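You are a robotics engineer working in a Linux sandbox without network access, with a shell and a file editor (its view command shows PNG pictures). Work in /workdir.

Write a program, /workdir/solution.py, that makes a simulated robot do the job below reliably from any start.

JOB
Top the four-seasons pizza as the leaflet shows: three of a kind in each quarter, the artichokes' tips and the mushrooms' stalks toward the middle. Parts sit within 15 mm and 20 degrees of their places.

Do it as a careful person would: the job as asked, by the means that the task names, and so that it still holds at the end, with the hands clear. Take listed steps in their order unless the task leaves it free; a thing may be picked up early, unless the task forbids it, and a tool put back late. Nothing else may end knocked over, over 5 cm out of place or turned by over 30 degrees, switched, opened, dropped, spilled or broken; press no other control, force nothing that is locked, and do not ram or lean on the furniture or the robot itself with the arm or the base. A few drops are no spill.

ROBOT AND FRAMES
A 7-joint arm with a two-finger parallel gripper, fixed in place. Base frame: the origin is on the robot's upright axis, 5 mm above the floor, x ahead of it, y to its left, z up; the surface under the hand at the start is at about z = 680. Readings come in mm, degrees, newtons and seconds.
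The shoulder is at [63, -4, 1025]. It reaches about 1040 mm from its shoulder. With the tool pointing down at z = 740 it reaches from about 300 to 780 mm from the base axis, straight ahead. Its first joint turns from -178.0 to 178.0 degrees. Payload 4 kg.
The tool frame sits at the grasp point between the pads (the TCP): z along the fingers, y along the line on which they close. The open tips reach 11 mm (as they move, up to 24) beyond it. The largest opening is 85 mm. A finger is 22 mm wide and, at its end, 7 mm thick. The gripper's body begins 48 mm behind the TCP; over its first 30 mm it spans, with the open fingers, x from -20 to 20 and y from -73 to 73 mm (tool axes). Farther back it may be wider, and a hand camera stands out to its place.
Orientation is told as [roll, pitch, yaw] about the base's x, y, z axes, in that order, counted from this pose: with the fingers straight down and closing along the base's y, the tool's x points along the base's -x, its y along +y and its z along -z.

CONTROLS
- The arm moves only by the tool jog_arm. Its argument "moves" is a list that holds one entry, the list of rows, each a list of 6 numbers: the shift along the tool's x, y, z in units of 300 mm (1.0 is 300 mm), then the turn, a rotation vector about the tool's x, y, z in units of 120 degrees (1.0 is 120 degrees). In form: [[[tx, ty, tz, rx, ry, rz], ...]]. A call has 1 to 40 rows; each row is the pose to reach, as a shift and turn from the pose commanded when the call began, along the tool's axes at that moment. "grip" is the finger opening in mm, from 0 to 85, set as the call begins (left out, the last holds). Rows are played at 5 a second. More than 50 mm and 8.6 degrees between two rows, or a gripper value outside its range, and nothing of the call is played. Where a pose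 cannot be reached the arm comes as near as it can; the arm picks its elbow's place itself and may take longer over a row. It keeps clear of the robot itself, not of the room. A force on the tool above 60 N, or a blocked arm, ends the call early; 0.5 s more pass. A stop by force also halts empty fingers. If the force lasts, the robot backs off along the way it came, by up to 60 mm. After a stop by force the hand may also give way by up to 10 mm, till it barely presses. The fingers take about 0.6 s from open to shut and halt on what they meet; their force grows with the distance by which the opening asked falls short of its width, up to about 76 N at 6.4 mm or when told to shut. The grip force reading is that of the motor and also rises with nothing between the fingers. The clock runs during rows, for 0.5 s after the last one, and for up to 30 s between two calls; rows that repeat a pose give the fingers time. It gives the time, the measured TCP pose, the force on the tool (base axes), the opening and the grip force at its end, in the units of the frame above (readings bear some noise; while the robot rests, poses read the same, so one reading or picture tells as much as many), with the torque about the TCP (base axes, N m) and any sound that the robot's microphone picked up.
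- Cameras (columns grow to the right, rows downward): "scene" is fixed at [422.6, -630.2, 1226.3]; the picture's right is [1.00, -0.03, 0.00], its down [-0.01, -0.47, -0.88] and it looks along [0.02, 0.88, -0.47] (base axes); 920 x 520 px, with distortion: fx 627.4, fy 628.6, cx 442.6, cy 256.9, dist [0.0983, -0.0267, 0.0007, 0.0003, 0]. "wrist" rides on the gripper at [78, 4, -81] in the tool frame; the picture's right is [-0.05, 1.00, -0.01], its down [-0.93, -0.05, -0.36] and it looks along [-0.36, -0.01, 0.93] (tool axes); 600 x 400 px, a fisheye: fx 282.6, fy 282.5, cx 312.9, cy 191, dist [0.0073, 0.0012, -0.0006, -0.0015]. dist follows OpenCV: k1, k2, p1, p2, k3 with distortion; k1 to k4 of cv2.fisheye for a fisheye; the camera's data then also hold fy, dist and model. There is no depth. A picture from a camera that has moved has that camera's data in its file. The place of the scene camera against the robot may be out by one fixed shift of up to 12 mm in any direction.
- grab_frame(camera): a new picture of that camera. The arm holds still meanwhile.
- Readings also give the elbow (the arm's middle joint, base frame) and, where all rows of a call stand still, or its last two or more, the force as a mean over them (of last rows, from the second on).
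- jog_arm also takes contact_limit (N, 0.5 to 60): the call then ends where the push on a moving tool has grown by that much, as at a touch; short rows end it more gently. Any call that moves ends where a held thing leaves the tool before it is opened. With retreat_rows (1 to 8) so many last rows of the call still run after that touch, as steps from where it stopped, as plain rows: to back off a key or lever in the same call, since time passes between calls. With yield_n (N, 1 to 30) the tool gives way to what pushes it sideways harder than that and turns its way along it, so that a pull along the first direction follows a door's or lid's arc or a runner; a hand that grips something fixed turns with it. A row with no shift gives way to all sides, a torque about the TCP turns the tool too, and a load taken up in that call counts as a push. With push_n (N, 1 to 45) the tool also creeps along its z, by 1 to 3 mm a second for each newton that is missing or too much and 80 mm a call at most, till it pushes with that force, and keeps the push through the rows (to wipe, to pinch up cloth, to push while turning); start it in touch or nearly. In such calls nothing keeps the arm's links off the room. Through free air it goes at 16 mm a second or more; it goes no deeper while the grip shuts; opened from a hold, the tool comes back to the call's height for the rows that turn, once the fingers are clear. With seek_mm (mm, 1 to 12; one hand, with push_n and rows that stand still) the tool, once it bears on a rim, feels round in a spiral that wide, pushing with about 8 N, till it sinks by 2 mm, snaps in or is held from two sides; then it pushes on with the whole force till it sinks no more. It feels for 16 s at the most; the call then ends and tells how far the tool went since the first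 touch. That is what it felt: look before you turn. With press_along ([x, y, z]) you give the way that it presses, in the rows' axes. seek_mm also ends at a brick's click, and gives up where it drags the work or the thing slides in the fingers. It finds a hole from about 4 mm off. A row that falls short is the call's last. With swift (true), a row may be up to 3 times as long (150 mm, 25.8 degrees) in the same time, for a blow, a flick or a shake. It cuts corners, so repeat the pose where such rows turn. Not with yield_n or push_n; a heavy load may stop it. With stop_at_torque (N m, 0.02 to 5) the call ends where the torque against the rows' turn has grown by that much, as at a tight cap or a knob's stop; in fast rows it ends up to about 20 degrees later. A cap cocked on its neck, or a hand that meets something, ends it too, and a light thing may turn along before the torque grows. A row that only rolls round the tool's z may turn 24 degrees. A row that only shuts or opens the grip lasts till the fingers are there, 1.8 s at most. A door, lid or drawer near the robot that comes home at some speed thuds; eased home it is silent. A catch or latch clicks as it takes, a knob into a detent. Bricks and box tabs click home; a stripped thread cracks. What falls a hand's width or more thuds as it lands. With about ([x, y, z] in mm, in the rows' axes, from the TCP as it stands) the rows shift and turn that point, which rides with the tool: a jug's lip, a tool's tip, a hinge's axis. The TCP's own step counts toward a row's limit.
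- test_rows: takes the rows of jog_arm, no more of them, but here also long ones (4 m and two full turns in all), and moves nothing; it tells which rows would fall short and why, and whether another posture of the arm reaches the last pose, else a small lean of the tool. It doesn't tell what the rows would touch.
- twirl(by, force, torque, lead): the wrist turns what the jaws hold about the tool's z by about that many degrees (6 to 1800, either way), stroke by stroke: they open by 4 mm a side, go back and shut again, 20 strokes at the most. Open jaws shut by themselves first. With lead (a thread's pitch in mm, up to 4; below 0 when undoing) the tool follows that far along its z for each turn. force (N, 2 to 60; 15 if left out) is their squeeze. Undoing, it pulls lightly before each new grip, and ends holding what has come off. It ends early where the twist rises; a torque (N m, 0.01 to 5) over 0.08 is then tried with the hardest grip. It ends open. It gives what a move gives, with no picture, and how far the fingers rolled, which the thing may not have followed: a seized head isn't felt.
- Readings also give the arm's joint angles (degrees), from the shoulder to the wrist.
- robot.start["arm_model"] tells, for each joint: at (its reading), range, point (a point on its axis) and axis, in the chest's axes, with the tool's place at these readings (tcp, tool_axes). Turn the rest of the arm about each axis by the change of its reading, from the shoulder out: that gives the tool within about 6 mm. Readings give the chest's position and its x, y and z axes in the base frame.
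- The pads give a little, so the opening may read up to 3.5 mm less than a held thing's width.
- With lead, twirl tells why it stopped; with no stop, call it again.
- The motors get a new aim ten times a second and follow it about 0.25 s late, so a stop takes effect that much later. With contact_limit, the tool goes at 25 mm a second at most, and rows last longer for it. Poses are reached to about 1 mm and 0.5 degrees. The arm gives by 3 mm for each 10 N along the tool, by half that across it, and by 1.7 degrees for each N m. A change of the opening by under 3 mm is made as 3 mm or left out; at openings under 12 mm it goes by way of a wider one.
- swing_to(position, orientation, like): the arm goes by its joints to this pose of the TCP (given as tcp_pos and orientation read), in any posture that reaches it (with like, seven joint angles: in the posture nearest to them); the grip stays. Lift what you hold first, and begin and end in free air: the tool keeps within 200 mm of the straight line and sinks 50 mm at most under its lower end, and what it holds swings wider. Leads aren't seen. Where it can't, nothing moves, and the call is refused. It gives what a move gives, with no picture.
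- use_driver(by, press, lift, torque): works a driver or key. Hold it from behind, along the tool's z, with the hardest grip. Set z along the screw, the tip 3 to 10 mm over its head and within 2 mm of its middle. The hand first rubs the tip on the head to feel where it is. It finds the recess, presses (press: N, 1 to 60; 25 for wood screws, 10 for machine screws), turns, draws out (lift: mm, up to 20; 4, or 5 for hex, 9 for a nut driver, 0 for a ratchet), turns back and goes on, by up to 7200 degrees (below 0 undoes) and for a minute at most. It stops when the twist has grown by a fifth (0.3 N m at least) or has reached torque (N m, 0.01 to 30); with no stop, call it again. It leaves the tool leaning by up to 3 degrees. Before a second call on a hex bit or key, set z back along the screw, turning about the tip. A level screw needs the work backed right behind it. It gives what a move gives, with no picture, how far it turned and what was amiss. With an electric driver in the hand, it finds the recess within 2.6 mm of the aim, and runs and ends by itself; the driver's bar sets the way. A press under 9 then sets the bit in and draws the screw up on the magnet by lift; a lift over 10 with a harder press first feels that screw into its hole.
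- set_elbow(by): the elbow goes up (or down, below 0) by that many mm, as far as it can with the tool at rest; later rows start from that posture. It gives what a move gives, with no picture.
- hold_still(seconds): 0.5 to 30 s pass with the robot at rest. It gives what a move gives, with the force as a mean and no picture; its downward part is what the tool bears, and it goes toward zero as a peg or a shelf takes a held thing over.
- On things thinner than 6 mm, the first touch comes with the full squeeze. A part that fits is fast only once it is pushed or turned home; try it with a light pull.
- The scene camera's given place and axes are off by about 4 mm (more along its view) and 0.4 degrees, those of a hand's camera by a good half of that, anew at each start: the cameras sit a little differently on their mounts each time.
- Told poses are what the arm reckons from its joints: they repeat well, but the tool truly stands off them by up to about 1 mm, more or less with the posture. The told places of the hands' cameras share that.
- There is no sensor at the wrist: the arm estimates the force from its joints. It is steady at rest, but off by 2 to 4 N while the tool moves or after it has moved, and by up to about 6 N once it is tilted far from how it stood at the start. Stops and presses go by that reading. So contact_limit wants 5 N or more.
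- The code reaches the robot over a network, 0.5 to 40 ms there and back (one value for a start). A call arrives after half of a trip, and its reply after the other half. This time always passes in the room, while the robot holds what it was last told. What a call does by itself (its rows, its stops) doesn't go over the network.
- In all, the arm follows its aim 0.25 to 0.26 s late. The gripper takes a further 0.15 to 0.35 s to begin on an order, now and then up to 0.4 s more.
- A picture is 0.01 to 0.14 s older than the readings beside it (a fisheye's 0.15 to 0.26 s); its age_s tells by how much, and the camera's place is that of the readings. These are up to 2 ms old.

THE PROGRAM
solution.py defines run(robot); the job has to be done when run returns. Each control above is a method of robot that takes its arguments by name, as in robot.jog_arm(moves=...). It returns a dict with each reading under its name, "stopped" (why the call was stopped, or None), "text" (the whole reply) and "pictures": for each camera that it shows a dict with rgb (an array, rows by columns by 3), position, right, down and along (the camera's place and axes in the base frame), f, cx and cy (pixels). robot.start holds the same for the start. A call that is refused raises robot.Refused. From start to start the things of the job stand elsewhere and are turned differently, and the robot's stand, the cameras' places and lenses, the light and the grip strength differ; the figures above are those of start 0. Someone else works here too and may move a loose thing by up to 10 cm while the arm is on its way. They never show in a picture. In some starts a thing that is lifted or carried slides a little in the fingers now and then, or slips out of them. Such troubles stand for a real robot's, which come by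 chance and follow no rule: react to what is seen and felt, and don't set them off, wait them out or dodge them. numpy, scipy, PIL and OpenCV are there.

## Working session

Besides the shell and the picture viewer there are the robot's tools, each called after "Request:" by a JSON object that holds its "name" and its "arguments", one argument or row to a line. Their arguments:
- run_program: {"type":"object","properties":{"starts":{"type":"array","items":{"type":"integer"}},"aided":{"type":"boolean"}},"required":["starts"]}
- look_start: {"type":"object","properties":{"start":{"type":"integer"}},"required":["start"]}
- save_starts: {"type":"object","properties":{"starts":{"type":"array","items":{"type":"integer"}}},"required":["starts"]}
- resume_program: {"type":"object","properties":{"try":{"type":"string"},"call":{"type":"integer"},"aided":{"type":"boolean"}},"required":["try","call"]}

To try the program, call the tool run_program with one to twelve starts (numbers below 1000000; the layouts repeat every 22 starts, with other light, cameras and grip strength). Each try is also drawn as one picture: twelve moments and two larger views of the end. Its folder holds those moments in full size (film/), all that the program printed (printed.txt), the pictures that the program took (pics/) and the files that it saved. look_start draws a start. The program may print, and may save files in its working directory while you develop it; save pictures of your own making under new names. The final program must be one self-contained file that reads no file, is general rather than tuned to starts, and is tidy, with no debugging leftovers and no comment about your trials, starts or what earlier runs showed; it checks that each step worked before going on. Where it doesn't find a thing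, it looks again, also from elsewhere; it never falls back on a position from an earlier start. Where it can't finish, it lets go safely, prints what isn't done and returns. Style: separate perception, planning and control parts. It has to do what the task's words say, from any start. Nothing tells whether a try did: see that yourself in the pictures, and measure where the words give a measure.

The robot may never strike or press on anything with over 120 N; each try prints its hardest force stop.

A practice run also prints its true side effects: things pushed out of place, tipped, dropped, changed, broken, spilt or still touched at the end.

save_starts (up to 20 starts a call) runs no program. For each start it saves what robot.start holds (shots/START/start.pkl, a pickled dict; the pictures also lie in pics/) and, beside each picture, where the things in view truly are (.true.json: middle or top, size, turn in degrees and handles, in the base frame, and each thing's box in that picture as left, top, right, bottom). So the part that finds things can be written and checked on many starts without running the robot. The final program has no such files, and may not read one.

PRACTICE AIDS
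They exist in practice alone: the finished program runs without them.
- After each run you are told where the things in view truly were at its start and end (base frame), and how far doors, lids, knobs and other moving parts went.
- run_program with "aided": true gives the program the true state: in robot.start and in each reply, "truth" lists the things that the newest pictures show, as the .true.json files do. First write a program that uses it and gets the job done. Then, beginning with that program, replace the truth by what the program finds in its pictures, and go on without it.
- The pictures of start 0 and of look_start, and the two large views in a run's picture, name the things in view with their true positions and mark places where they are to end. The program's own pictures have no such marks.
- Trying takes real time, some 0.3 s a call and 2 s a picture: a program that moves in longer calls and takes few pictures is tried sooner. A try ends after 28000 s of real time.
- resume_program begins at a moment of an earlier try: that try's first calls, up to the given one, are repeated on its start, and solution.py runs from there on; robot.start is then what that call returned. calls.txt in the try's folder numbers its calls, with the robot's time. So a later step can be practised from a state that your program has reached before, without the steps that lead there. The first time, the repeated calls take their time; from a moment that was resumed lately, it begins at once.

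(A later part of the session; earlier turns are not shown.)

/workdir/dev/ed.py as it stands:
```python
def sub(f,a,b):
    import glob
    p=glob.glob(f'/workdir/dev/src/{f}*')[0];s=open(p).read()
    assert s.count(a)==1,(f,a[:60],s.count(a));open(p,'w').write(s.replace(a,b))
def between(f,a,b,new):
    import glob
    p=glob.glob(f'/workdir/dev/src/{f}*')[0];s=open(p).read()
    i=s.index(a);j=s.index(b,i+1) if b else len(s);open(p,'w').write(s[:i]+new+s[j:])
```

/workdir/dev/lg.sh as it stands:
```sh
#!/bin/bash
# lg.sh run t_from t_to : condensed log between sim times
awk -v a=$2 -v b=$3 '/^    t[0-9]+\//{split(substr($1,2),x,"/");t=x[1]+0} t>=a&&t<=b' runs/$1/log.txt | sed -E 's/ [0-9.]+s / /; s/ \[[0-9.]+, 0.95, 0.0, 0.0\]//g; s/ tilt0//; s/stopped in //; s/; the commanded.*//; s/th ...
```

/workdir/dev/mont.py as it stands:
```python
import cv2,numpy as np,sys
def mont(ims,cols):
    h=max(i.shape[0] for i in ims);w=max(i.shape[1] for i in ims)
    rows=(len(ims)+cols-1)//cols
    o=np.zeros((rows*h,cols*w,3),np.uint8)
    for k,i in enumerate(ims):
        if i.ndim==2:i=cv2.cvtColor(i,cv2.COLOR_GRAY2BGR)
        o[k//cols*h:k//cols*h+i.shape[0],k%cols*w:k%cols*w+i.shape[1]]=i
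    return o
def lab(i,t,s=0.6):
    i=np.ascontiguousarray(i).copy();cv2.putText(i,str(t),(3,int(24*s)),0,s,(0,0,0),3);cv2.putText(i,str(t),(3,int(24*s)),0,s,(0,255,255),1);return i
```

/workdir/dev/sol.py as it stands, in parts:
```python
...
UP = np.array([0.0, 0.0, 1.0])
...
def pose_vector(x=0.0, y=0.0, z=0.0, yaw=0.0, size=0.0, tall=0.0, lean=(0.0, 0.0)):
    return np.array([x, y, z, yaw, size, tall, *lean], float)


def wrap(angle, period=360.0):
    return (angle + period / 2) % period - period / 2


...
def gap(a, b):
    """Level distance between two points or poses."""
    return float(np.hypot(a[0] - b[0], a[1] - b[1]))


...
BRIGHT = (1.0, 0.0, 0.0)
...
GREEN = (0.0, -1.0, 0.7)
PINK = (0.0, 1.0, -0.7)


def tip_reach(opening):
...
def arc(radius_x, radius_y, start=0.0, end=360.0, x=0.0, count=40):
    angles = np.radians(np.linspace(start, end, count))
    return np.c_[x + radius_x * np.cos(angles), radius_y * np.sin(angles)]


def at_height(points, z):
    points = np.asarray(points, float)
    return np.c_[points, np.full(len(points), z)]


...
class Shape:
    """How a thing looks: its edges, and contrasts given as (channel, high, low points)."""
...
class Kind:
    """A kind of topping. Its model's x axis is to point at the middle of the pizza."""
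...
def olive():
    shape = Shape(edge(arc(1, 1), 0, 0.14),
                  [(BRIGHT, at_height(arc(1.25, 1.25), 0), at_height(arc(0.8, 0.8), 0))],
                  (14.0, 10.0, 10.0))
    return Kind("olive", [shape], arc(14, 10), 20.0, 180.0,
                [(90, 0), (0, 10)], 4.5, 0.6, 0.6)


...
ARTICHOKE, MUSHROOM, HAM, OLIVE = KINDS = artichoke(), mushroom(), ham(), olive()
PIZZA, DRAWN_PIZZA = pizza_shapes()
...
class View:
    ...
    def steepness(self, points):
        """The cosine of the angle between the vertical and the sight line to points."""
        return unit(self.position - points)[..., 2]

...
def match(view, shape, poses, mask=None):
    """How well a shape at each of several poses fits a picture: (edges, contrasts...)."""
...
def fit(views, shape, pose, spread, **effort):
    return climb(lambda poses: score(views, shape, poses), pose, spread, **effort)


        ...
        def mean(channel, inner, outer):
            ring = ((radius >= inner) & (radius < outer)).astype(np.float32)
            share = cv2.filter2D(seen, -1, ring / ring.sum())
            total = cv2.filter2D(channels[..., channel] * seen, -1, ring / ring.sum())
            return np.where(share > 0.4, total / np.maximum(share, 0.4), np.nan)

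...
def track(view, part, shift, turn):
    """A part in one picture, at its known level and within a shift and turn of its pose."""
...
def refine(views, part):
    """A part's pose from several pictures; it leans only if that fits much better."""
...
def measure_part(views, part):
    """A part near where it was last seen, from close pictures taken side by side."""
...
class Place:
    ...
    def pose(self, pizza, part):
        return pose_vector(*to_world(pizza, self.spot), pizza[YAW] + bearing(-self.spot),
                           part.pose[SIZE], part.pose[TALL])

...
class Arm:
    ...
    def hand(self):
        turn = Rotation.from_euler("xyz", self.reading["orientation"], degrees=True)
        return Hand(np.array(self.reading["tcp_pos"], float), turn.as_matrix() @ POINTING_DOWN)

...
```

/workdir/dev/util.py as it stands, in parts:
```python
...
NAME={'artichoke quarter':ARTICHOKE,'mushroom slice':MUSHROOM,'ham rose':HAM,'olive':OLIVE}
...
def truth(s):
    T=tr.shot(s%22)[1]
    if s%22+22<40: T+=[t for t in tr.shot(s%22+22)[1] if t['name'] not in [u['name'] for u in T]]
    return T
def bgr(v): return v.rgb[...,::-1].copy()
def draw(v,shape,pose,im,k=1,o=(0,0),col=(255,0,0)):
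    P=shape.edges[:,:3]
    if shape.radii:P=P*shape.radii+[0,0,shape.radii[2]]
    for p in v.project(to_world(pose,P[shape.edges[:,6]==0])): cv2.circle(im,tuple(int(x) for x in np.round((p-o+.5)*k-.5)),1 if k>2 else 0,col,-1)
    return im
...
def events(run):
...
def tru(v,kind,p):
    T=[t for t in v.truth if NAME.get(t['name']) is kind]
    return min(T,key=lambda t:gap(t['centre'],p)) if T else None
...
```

```bash
cd /workdir && N=30 bash dev/lg.sh 015_start20 425 462 170; echo; python3 dev/takes.py 015_start20 015_start11 015_start17 | cut -c1-260
```

```text
t426 [381.3 -236.8 740.4] y-81 l1 off 1.9 0.5 w30.3/30.8 g0.0 F[-0.1 -1.0 1.3]  
track[91] ham  [381.0 -236.6 710.9 -81.2] [0.89 0.95 0.43 -0.13] s0.60 err [0.0 -0.6] z-1.1 yaw2
pizza_in_place[91] True
t429 [381.6 -236.2 711.8] y-72 l0 w30.3/30.8 g0.1 F[0.0 0.3 2.2]  
t431 [381.6 -236.2 711.9] y-72 l0 w37.8/37.5 g0.1 F[-0.2 0.4 2.5]  
t433 [381.5 -236.5 743.7] y-72 l0 w37.8/37.5 g0.1 F[0.0 -0.4 1.0]  
track[92] ham  [381.1 -235.1 681.2 -76.1] [0.89 0.95 -0.07 -0.13] s0.61 err [0.1 0.9] z1.2 yaw-2
FILL ham rose [-80.0 -32.0]
t437 [288.4 -748.3 760.8] y-105 l24 off 2.2 0.4 w37.8/37.5 g0.0 F[1.1 0.0 1.3]  
t439 [363.0 -764.5 778.1] y-105 l24 w37.8/37.5 g0.1 F[0.1 0.5 0.7]  
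mp[94] ham  [348.5 -752.6 669.4 178.0] s0.61 err [0.5 0.4] z-0.6 yaw2
plan[94] [80.0 42.0 0.0 45.4 0.0 14.7]
t444 [337.5 -750.3 728.4] y168 l42 w45.4/45.6 g0.0 F[0.2 0.1 1.2]  
track[95] ham  [347.9 -753.1 669.4 176.9] s0.78 err [-0.1 -0.1] z-0.6 yaw1
t447 [337.4 -751.0 698.4] y167 l42 w45.4/45.6 g0.1 F[-0.8 0.9 1.2]  
t448 [337.4 -750.6 700.2] y167 l42 w45.4/45.6 g0.0 F[0.2 0.8 1.5]  
track[96] ham  [347.9 -753.3 669.4 179.1] s0.78 err [-0.1 -0.3] z-0.6 yaw3
t450 [337.4 -750.6 700.3] y167 l42 w30.3/30.8 g0.1 F[0.2 0.7 1.5]  
feel 30.3 30.8 0.10 0.1 0.1 0.2 0.0
t455 [337.4 -750.6 700.3] y167 l42 w45.4/45.9 g0.1 F[0.2 0.9 1.6]  
t457 [337.4 -750.6 700.3] y167 l42 w29.9/30.0 g1.7 F[0.4 0.9 1.6]  
feel 29.9 30.0 1.02 1.2 0.8 1.3 0.8
t461 [337.7 -750.4 731.8] y167 l42 w29.9/30.0 g1.2 F[-0.1 -0.1 0.7]  

== 015_start11
t160 arti 649,390 s0.76 z0.7 [90 10 0 32 0 39] .72 L4.1 .69 f2:0.58 .19 f1:0.08 P:out of the fingers
t213 arti 649,390 s0.76 z-0.1 [90 10 0 32 0 39] .72 !touch L4.8 .69 f5:1.52 .56 .79
t375 mush 646,-344 s0.79 z2.7 [90 0 0 47 0 9] .82 .82 !left f1:0.05 P: closed on nothing
t652 oliv 297,579 s0.90 z2.3 P:All twelve toppings are in their places.
== 015_start17
t198 arti 414,525 s0.69 z-1.4 [270 0 0 33 0 30] .74 .61 f1:4.33 .34 f1:0.05 P:out of the fingers
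t316 mush 495,-84 s0.77 z0.7 [270 0 0 48 0 4] .79 .79 !left f1:0.62 .75 .84
t347 mush 680,78 s0.78 z0.6 [232 0 0 35 0 31] .79 !touch L4.8 .75 f2:0.42 .69 .77
t531 oliv 261,581 s0.82 z0.9 [270 0 5 22 0 32] .79 !touch L4.6 .75 f3:0.83 .88 .86
t607 oliv 272,526 s0.82 z-0.6 P:All twelve toppings are in their places.
== 015_start20
t439 ham 348,-753 s0.61 z-0.6 [80 42 0 45 0 14] .78 .78 f2:1.02 .72 !pizza
t491 ham 348,-753 s0.61 z-0.6 P:ham rose: its place wasn't reached
t501 STOP row 5: the force on the tool changed by as much as was ask
t518 ham 414,-356 s0.08 z159.0 P:m rose: it wasn't where it had been seen
t646 oliv 531,53 s0.83 z-0.2 [270 0 0 23 0 34] .73 !touch L5.9 .73 f4:1.83 .79 .59
t751 oliv 337,-270 s0.79 z1.2 P:All twelve toppings are in their places.
```

```bash
cd /workdir && J=1 N=30 bash dev/lg.sh 015_start20 463 502 190 | grep -v '^track\[[0-9]*\] \(arti\|mush\)'; cat > dev/t_pip.py <<'EOF'
from util import *
ims=[]
for d in sys.argv[1:]:
  for d in sorted(glob.glob('runs/'+d)):
    V,E=events(d[5:]);O=[]
    for n,a,r in E:
        if n=='pizza_in_place':
            view,pizza=a;pose,sc=fit([view], PIZZA, pizza, pose_vector(1, 1, 0, 0.5), rounds=5, count=50);m=match(view, PIZZA, pose[None])[0]
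            O.append((m[0],sc,gap(pose,pizza),abs(pose[3]-pizza[3])))
            if not r:print(d,view.id,m,O[-1]);ims.append(draw(view,PIZZA,pizza,bgr(view)))
    print(d,np.min(O,0)[:2],np.max(O,0)[2:])
if ims:cv2.imwrite('view/a.jpg',np.hstack(ims[:2]))
EOF
python3 dev/t_pip.py '015*'
```

```text
t465 [434.2 -251.3 738.6] y-131 l42 off 1.6 0.3 w29.9/30.0 g1.0 F[0.4 0.2 0.8] j[-86 67 -43 100 0 36 108]  
t468 [434.3 -251.5 738.7] y-131 l42 off 1.6 0.4 w29.9/30.0 g1.3 F[0.6 0.4 1.3] j[-63 56 -5 101 -48 49 150]  
track[97] ham  [441.6 -243.4 707.8 -119.8] [0.89 0.95 -0.24 -0.28] s0.72 err [-0.4 -0.4] z-0.2 yaw2
pizza_in_place[97] False
t471 [365.2 -298.5 861.1] y-139 l0 w29.9/30.0 g0.9 F[1.0 -0.5 0.5] j[-26 30 26 106 -17 47 102]  
t473 [417.6 -358.2 859.4] y-139 l0 off 1.4 0.2 w29.9/30.0 g0.1 F[-0.3 -0.2 1.2] j[-30 38 24 90 -18 55 101]  
follow_pizza[99] [404.94 -307.97 681.2 -141.14 0.89 0.95 0.0 0.0]; 0.7615854090895519
track[99] ham  [407.9 -268.0 681.2 -97.4] [0.89 0.95 -0.09 0.05] s0.65 err [0.9 1.0] z1.2 yaw4
track[99] ham  [407.6 -269.0 681.2 -98.2] [0.89 0.95 -0.09 0.05] s0.64 err [0.6 0.0] z1.2 yaw3
track[99] ham  [382.3 -235.2 681.2 -74.2] [0.89 0.95 -0.07 -0.13] s0.67 err [1.3 0.8] z1.2 yaw-0
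track[99] ham  [382.5 -235.7 681.2 -73.4] [0.89 0.95 -0.07 -0.13] s0.60 err [1.5 0.3] z1.2 yaw1
t478 [434.5 -249.2 741.1] y-131 l42 off 1.3 0.5 w29.9/30.0 g0.8 F[1.3 0.0 0.9] j[-62 56 -5 100 -47 50 148]  
track[100] ham  [441.2 -240.9 710.1 -119.0] [0.89 0.95 0.04 0.36] s0.72 err [-0.8 -0.9] z0.1 yaw3
pizza_in_place[100] False
t480 [365.9 -296.8 860.1] y-139 l0 w29.9/30.0 g0.5 F[0.5 -0.9 1.1] j[-26 30 25 106 -17 46 102]  
t482 [418.8 -357.3 860.6] y-139 l0 w29.9/30.0 g1.5 F[-0.4 -0.1 0.8] j[-30 38 24 90 -18 55 101]  
follow_pizza[102] [405.26 -308.19 681.2 -140.93 0.89 0.95 0.0 0.0]; 0.7555065661594208
runs/015_start11 49 [0.84 0.84 0.99] (np.float64(0.8406575322151184), 0.8787524340459715, 1.0211820454400666, np.float64(0.11414365508916546))
runs/015_start11 68 [0.5  0.48 0.99] (np.float64(0.5041402578353882), 0.6180591457352633, 0.8935209596344893, np.float64(0.14795137662420643))
runs/015_start11 74 [0.77 0.72 0.95] (np.float64(0.7715255618095398), 0.803092628949481, 0.2775900413695363, np.float64(0.0255712629818845))
runs/015_start11 80 [0.85 0.81 1.  ] (np.float64(0.8495794534683228), 0.8764639775326665, 1.009833912615437, np.float64(0.11315953844699322))
runs/015_start11 86 [0.7  0.78 0.98] (np.float64(0.6977512836456299), 0.7873659329108714, 0.7137074954678303, np.float64(0.5897377173753))
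runs/015_start11 96 [0.68 0.62 0.96] (np.float64(0.684143602848053), 0.7372216042315786, 1.4766110557977554, np.float64(0.4878548519677679))
runs/015_start11 102 [0.7  0.55 0.96] (np.float64(0.7027158141136169), 0.7291243713065421, 0.7309851532154402, np.float64(0.09044213498654585))
runs/015_start11 108 [0.76 0.71 0.95] (np.float64(0.7647008895874023), 0.7965214001096349, 1.0578571633979723, np.float64(0.008257661305577813))
runs/015_start11 114 [0.81 0.69 0.93] (np.float64(0.8087788224220276), 0.8085598438289333, 1.4594406501508694, np.float64(0.5138784849611255))
runs/015_start11 120 [0.76 0.58 0.95] (np.float64(0.7608410716056824), 0.7624028401283957, 0.795321715068134, np.float64(0.36355435029481953))
runs/015_start11 126 [0.74 0.66 0.96] (np.float64(0.7408567070960999), 0.7751991106694008, 0.6659989325259504, np.float64(0.22089896857690405))
runs/015_start11 132 [0.78 0.69 0.99] (np.float64(0.7813110947608948), 0.8113622094249883, 0.9416047418355421, np.float64(0.45149741648776853))
runs/015_start11 [0.5  0.62] [1.48 0.59]
runs/015_start17 49 [0.75 0.74 0.99] (np.float64(0.7545679211616516), 0.8103146590640946, 0.8694446663796646, np.float64(0.03126231555756931))
runs/015_start17 55 [0.74 0.68 0.99] (np.float64(0.7375666499137878), 0.7855962879372195, 1.1999211968254364, np.float64(0.13228385808400844))
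runs/015_start17 74 [0.73 0.62 0.98] (np.float64(0.7310124039649963), 0.7660943987748954, 0.9086702339590433, np.float64(0.1512047077512051))
runs/015_start17 80 [0.62 0.8  0.83] (np.float64(0.6221566200256348), 0.7188026172040425, 1.1950980366264738, np.float64(0.7739972295933484))
runs/015_start17 86 [0.76 0.68 0.99] (np.float64(0.7625858783721924), 0.7977085010904084, 1.7261214924019288, np.float64(0.09216143414717237))
runs/015_start17 92 [0.72 0.59 0.93] (np.float64(0.7162455916404724), 0.7386749190791553, 1.869596134239445, np.float64(0.3931883426124472))
runs/015_start17 98 [0.63 0.58 0.92] (np.float64(0.633448600769043), 0.6910057226807163, 1.361595688177703, np.float64(0.2412560525760057))
runs/015_start17 104 [0.57 0.72 0.87] (np.float64(0.5669018626213074), 0.6819384447645443, 0.7399451134487534, np.float64(0.09238613188365719))
runs/015_start17 110 [0.56 0.58 0.87] (np.float64(0.5577716827392578), 0.6419054740433651, 1.0789359515003571, np.float64(0.2015371547156093))
runs/015_start17 116 [0.73 0.61 0.99] (np.float64(0.7310667634010315), 0.7654084480012363, 0.6289907884109778, np.float64(0.28540747034078606))
runs/015_start17 122 [0.72 0.61 0.99] (np.float64(0.7207186818122864), 0.7603225079738347, 0.40973063424623307, np.float64(0.03464968282840175))
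runs/015_start17 128 [0.73 0.67 0.91] (np.float64(0.7348823547363281), 0.7641693573400079, 0.5874600852556554, np.float64(0.016005400185051144))
runs/015_start17 [0.56 0.64] [1.87 0.77]
runs/015_start20 49 [0.72 0.82 0.97] (np.float64(0.715304970741272), 0.80534058942415, 1.189365779027931, np.float64(0.04147301743503817))
runs/015_start20 55 [0.47 0.61 0.99] (np.float64(0.47460880875587463), 0.6368531803223363, 0.7609912182345049, np.float64(0.0411697598391072))
runs/015_start20 61 [0.75 0.74 0.97] (np.float64(0.7538597583770752), 0.8022914680984005, 1.4600803476305138, np.float64(0.22562060666325578))
runs/015_start20 67 [0.75 0.68 0.99] (np.float64(0.7534668445587158), 0.7931100222056866, 1.1139549804112518, np.float64(0.15062940392320456))
runs/015_start20 73 [0.77 0.75 0.95] (np.float64(0.7736973166465759), 0.8119798350292923, 0.8797488719458165, np.float64(0.19343647412986797))
runs/015_start20 79 [0.73 0.71 0.89] (np.float64(0.728099524974823), 0.7641196836500723, 1.0650741247493114, np.float64(0.28221448923406456))
runs/015_start20 85 [0.74 0.52 0.98] (np.float64(0.7389194965362549), 0.744447592392425, 1.2455085533232426, np.float64(0.4186653757995771))
runs/015_start20 91 [0.57 0.7  0.97] (np.float64(0.5683876276016235), 0.7006777548211255, 1.433803711939151, np.float64(0.14844690912880765))
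runs/015_start20 97 [0.26 0.34 0.87] (np.float64(0.2563256025314331), 0.4312148794505205, 1.2805271611808033, np.float64(0.13569113413959144))
runs/015_start20 100 [0.26 0.32 0.86] (np.float64(0.2607799768447876), 0.42642170318600797, 0.7606630297748018, np.float64(0.06367975171934859))
runs/015_start20 103 [0.25 0.33 0.84] (np.float64(0.24984805285930634), 0.4180529294774208, 0.8597543196292391, np.float64(1.187927120266636))
runs/015_start20 116 [0.77 0.61 0.96] (np.float64(0.7717117071151733), 0.7764739830269016, 1.0925986404306334, np.float64(0.3815146819692643))
runs/015_start20 122 [0.6  0.65 0.98] (np.float64(0.6019580960273743), 0.7088490979143733, 1.219506634227363, np.float64(0.04519021036210802))
runs/015_start20 128 [0.49 0.5  0.97] (np.float64(0.48981568217277527), 0.6119862909993573, 1.8434624836212674, np.float64(0.06346291374197222))
runs/015_start20 136 [0.77 0.7  0.98] (np.float64(0.767354428768158), 0.8044195593955806, 1.3816729858847243, np.float64(0.30540751254136467))
runs/015_start20 144 [0.75 0.67 0.99] (np.float64(0.7493586540222168), 0.7896149353950694, 1.8659025063592563, np.float64(0.45596592314925033))
runs/015_start20 [0.25 0.42] [1.87 1.19]
runs/015_start6 49 [0.75 0.84 0.99] (np.float64(0.7467742562294006), 0.8301098149758894, 0.08679937921476603, np.float64(0.16317735464703814))
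runs/015_start6 55 [0.56 0.53 0.99] (np.float64(0.5563179850578308), 0.6574084821943847, 0.5202145663982575, np.float64(0.14282913877103376))
runs/015_start6 61 [0.81 0.74 0.95] (np.float64(0.8083972930908203), 0.8284224935253205, 0.7107790605014203, np.float64(0.04798965733688643))
runs/015_start6 67 [0.78 0.67 0.99] (np.float64(0.7768784165382385), 0.8030715529151733, 0.35718828718932916, np.float64(0.07365947618197721))
runs/015_start6 126 [0.78 0.71 0.97] (np.float64(0.7771759033203125), 0.8097836223631691, 1.3709269463127443, np.float64(0.15698645732579175))
runs/015_start6 228 [0.68 0.5  0.95] (np.float64(0.6760868430137634), 0.7017264924390318, 0.8409564671489373, np.float64(0.14768186815276896))
runs/015_start6 234 [0.71 0.68 0.98] (np.float64(0.7106361389160156), 0.7708964072605605, 0.7925116539316387, np.float64(0.11282645835309646))
runs/015_start6 246 [0.5  0.58 0.96] (np.float64(0.4982698857784271), 0.6351807834438703, 0.9791746497594719, np.float64(0.8131600839193784))
runs/015_start6 252 [0.75 0.63 0.96] (np.float64(0.7475549578666687), 0.7714741002027015, 1.2520719962858786, np.float64(0.2433750604339302))
runs/015_start6 258 [0.45 0.54 0.99] (np.float64(0.4471011459827423), 0.605680777109886, 0.4375250354201505, np.float64(0.7317961232330394))
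runs/015_start6 266 [0.4  0.55 0.97] (np.float64(0.4028169512748718), 0.582680325597918, 1.5586936883888953, np.float64(0.656465160949272))
runs/015_start6 [0.4  0.58] [1.56 0.81]
runs/015_start7 49 [0.71 0.83 0.95] (np.float64(0.70924973487854), 0.800115087520015, 2.5062616956861405, np.float64(0.3692872757345924))
runs/015_start7 59 [0.81 0.83 0.96] (np.float64(0.8111935257911682), 0.8514363596401346, 1.8715812080099126, np.float64(0.24168304090122206))
runs/015_start7 91 [0.74 0.73 0.96] (np.float64(0.7435225248336792), 0.7934887145420664, 2.1558786435837374, np.float64(0.031240971999388023))
runs/015_start7 97 [0.79 0.81 0.9 ] (np.float64(0.7907916307449341), 0.8234053462991906, 2.419410348185376, np.float64(0.12504854979088975))
runs/015_start7 247 [0.75 0.66 0.98] (np.float64(0.75148606300354), 0.7851424564833908, 2.4323719135584962, np.float64(0.21875750092669932))
runs/015_start7 253 [0.73 0.77 0.94] (np.float64(0.7270221710205078), 0.7911522619169599, 2.393440058109958, np.float64(0.24280307971049098))
runs/015_start7 259 [0.73 0.71 0.93] (np.float64(0.7340878248214722), 0.7773116856385079, 1.4420530181513886, np.float64(0.09667684555619616))
runs/015_start7 265 [0.72 0.82 0.94] (np.float64(0.7210058569908142), 0.800455897403898, 2.536076892547592, np.float64(0.11201309271752535))
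runs/015_start7 273 [0.77 0.71 0.97] (np.float64(0.7681289911270142), 0.8045695376336043, 1.263209637045568, np.float64(0.29599842962787193))
runs/015_start7 279 [0.79 0.8  0.86] (np.float64(0.7868083715438843), 0.8078806350709979, 1.679118710921104, np.float64(0.15554719163372255))
runs/015_start7 406 [0.62 0.59 0.91] (np.float64(0.6191575527191162), 0.6847698977159277, 1.1906690920270213, np.float64(0.4549559563676908))
runs/015_start7 [0.62 0.68] [2.54 0.45]
runs/015_start8 49 [0.57 0.72 0.99] (np.float64(0.5741517543792725), 0.7156891010386327, 0.8910063824901698, np.float64(0.1930686353439448))
runs/015_start8 55 [0.45 0.58 0.99] (np.float64(0.4549095630645752), 0.6204791959677932, 0.8586711857902376, np.float64(0.31954903366424503))
runs/015_start8 61 [0.61 0.65 0.88] (np.float64(0.6116964817047119), 0.6892650047661569, 0.8891032991405599, np.float64(0.7776741862060739))
runs/015_start8 67 [0.68 0.62 0.84] (np.float64(0.6833562850952148), 0.7070022726972645, 0.8886939791530423, np.float64(0.009330899578372964))
runs/015_start8 73 [0.5  0.58 0.95] (np.float64(0.5025270581245422), 0.6337530751750039, 1.2074510979376156, np.float64(0.7313818307872779))
runs/015_start8 79 [0.63 0.59 0.99] (np.float64(0.628899872303009), 0.7099734254444485, 0.27074810595676746, np.float64(0.23288055781096872))
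runs/015_start8 85 [0.69 0.64 0.87] (np.float64(0.691866397857666), 0.722265916819136, 1.1089634958118195, np.float64(0.41048528597011824))
runs/015_start8 91 [0.64 0.57 0.76] (np.float64(0.6403511762619019), 0.6508677296647962, 0.9904789222800122, np.float64(0.4508895606284469))
runs/015_start8 97 [0.58 0.66 0.76] (np.float64(0.5777533650398254), 0.6434621013200026, 1.530438730531539, np.float64(0.8242464670679261))
runs/015_start8 103 [0.67 0.72 0.97] (np.float64(0.6739448308944702), 0.7581036641002754, 0.8061696911039966, np.float64(0.16554335851455448))
runs/015_start8 111 [0.73 0.56 0.89] (np.float64(0.7328081727027893), 0.7288133638290075, 0.8092174716746883, np.float64(0.08688097382673021))
runs/015_start8 [0.45 0.62] [1.53 0.82]
```

View /workdir/view/a.jpg

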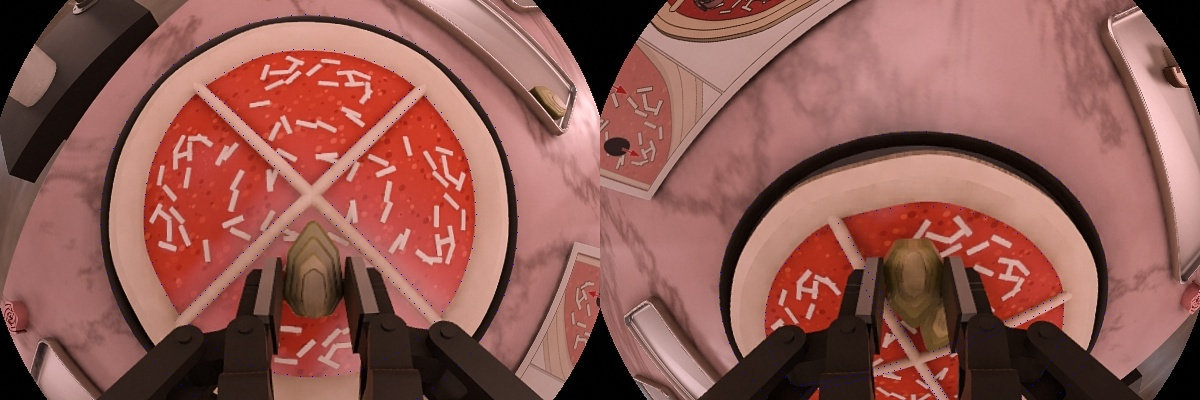

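```bash
cd /workdir; ls dev
```

```text
a.py
base0.py
brief.sh
build.sh
cache
cam.py
cases.pkl
ed.py
fit_art.py
fit_ham.py
hook_collect.py
hook_drag.py
hook_grip.py
hook_grip2.py
hook_log.py
leaf.py
lg.sh
mont.py
pad.py
padD.npy
panel0.png
panel1.png
sol.py
src
sum.sh
t_a.py
t_area.py
t_close.py
t_dish.py
t_find.py
t_grips.py
t_ham.py
t_ham2.py
t_leaf.py
t_leaf0.py
t_meas.py
t_pih.py
t_pip.py
t_rel2.py
t_relief.py
t_sym.py
t_tight.py
t_wall.py
takes.py
tr.py
util.py
```

View /workdir/runs/015_start11/film.png

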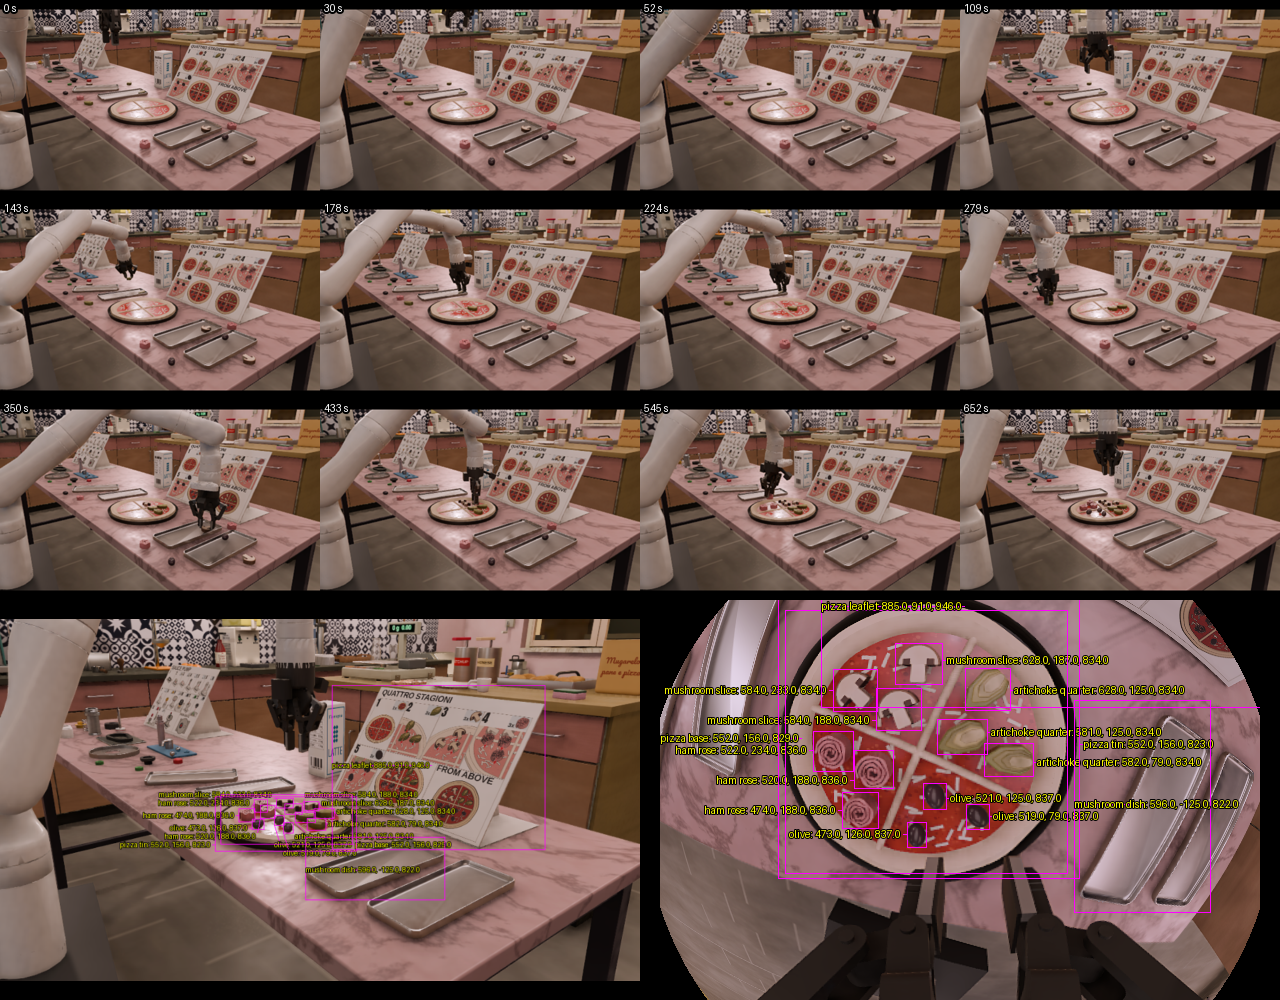

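```bash
cd /workdir && cat > dev/a.py <<'EOF'
from util import *
o=[]
for s in range(22):
    T={t['name']:t for t in truth(s)}
    o.append((round(wrap(T['pizza base']['yaw']-T['pizza leaflet']['yaw'])) if 'pizza leaflet' in T else None))
print(o)
EOF
python3 dev/a.py
cat > dev/t_olive.py <<'EOF'
from util import *
# olive: compare contrast channels on present / absent views
CH=[(1,0,0),(1,.3,.15),(1,.5,.25),(1,.67,.33)]
R=[]
for d in sorted(glob.glob('runs/015*'))+sorted(glob.glob('runs/011*')):
    if not os.path.exists(d+'/ev.pkl'):continue
    V,E=events(d[5:]);k=0
    for n,a,r in E:
        if n=='track' and r.kind is OLIVE:
            v,p,sh,tu=a;t=tru(v,OLIVE,p.pose);k+=1
            if k>26:break
            if not t or gap(t['centre'],r.pose)>4 or abs(t['foot_top_z'][0]-r.pose[2])>6:continue
            row=[];sh0=OLIVE.shapes[0]
            for ch in CH:
                sh=Shape(sh0.edges,[(ch,*sh0.contrasts[0][1:])],sh0.radii)
                q,s=fit([v],sh,r.pose,pose_vector(.7,.7,0,8),rounds=6,count=60);row+=[s,gap(q,t['centre']),abs(wrap(q[3]-t['yaw'],180))]
            R.append(row)
            for x in('rgb','channels','edges','clear'):v.__dict__.pop(x,None)
R=np.array(R);print(len(R))
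for i,ch in enumerate(CH):print(ch,np.percentile(R[:,3*i],[0,2,10,50]),np.percentile(R[:,3*i+1],[50,90,100]),np.percentile(R[:,3*i+2],[50,90,100]))
EOF
python3 dev/t_olive.py
```

```text
[None, 56, 4, None, None, None, None, None, None, None, None, None, None, -56, 17, None, None, None, None, None, -20, None]
248
(1, 0, 0) [0.44 0.49 0.57 0.76] [1.02 2.   3.66] [ 2.49  7.47 34.61]
(1, 0.3, 0.15) [0.54 0.6  0.67 0.81] [1.02 1.98 3.71] [ 2.54  6.91 35.07]
(1, 0.5, 0.25) [0.53 0.59 0.7  0.83] [1.   1.96 3.68] [ 2.34  6.68 34.95]
(1, 0.67, 0.33) [0.52 0.58 0.7  0.84] [1.02 1.92 3.68] [ 2.13  7.1  35.15]
```

```bash
cd /workdir && python3 - <<'EOF'
import sys;sys.path.insert(0,'/workdir/dev')
from ed import *
sub('10','''PINK = (0.0, 1.0, -0.7)
''','''PINK = (0.0, 1.0, -0.7)
WARM = (1.0, 0.5, 0.25)
''')
sub('10','[(BRIGHT, at_height(arc(1.25, 1.25), 0)','[(WARM, at_height(arc(1.25, 1.25), 0)')
sub('10','''    return Kind("olive", [shape], arc(14, 10), 20.0, 180.0,
                [(90, 0), (0, 10)], 4.5, 0.6, 0.6)''','''    return Kind("olive", [shape], arc(14, 10), 20.0, 180.0, [(90, 0), (0, 10)], 4.5, 0.6, 0.56)''')
EOF
cat > dev/t_joint.py <<'EOF'
from util import *
R=[];seen=set()
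for d in sorted(glob.glob('runs/015*')):
    V,E=events(d[5:])
    for i,(n,a,r) in enumerate(E[:-2]):
        if n=='measure_part' and E[i+1][0]=='plan_transfer' and E[i+2][0]=='track':
            v=E[i+2][1][0];t=tru(v,r.kind,r.pose);one=E[i+2][2]
            if not t or gap(t['centre'],r.pose)>8 or (d,*t['centre']) in seen:continue
            seen.add((d,*t['centre']));wide=track(v,r,9,0)
            t0=time.time();j=measure_part([*a[0],v],r);t0=time.time()-t0;j2=refine([*a[0],v,v],r)
            def e(p):
                D=p.pose[:3]-[*t['centre'][:2],t['foot_top_z'][0]];y=v.hand.axes[:,1]
                return [D@np.cross(y,UP),D@y,D[2],wrap(p.pose[3]-t['yaw'],p.kind.period),np.hypot(*p.pose[6:])]
            R.append([e(r),e(wide),e(j),e(j2)])
            if wide.score<r.kind.sure+.06 or np.abs(R[-1])[:,:3].max()>3.2:print(d[9:],r.kind.name[:3],f"{one.score:.2f} {wide.score:.2f} st{v.steepness(r.pose[:3]):.2f}",*np.round(R[-1],1)[:,:3])
            for u in (*a[0],v):
                for x in('rgb','channels','edges','clear'):u.__dict__.pop(x,None)
R=np.array(R);print(len(R),t0);print(np.c_[R.mean(0),R.std(0),np.abs(R).max(0)])
EOF
python3 dev/t_joint.py
```

```text
start7 art 0.53 0.53 st0.65 [ 0.2 -0.   3.6] [-3.9  0.8  3.6] [ 1.4  1.8 -1.7] [0.1 0.7 0.1]
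104 0.3276655673980713
[[-0.04  0.08  0.76  0.26  0.    0.72  0.7   1.06  2.1   0.    2.12  2.03  3.6  12.89  0.  ]
 [-0.21 -0.06  0.76  0.35  0.    0.83  0.52  1.06  2.4   0.    3.94  1.41  3.6  12.16  0.  ]
 [-0.04  0.06  0.53  0.36  0.    0.66  0.59  0.87  1.67  0.    1.71  1.79  2.27  7.07  0.  ]
 [-0.05  0.03  0.52  0.37  0.    0.63  0.55  0.86  1.54  0.    1.61  1.55  2.16  4.88  0.  ]]
```

```bash
cd /workdir && cat > dev/t_fp.py <<'EOF'
from util import *
import collections
S=collections.defaultdict(list)
for g in sys.argv[1:]:
 for d in sorted(glob.glob('runs/'+g)):
    if not os.path.exists(d+'/ev.pkl'):continue
    V,E=events(d[5:])
    for n,a,r in E:
        if n=='find_parts':
            T=[t for v in a[0] for t in v.truth]
            if not T:continue
            for p in r:
                near=[t['name'] for t in T if t['name'] in NAME and gap(t['centre'],p.pose)<14]
                ok=any(NAME[x] is p.kind for x in near)
                if ok or not near:S[(len(a[0])>9,p.kind.name[:3],ok)].append(round(p.score*100))
for k in sorted(S):print('survey' if k[0] else 'search',*k[1:],len(S[k]),sorted(S[k],reverse=not k[2])[:14])
EOF
python3 dev/t_fp.py '015*' '011*'
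```

```text
search art True 8 [73, 75, 77, 77, 78, 78, 79, 79]
search ham True 7 [53, 56, 59, 61, 61, 66, 77]
search mus False 17 [52, 50, 50, 49, 49, 48, 47, 47, 47, 47, 47, 46, 46, 45]
search mus True 80 [54, 55, 55, 55, 64, 66, 66, 68, 68, 68, 68, 69, 69, 70]
survey art False 4 [47, 47, 46, 46]
survey art True 42 [58, 63, 65, 67, 68, 69, 70, 70, 71, 72, 73, 73, 73, 73]
survey ham False 10 [62, 61, 58, 58, 54, 54, 52, 50, 50, 45]
survey ham True 36 [60, 61, 67, 67, 70, 71, 73, 74, 74, 74, 74, 74, 74, 75]
survey mus False 15 [50, 49, 49, 47, 47, 46, 46, 46, 46, 45, 45, 45, 45, 45]
survey mus True 48 [55, 57, 57, 58, 59, 60, 62, 62, 63, 63, 64, 64, 64, 64]
survey oli False 20 [74, 73, 73, 72, 72, 71, 70, 69, 69, 68, 68, 66, 65, 64]
survey oli True 36 [81, 82, 83, 84, 84, 84, 86, 87, 87, 88, 88, 89, 89, 89]
```

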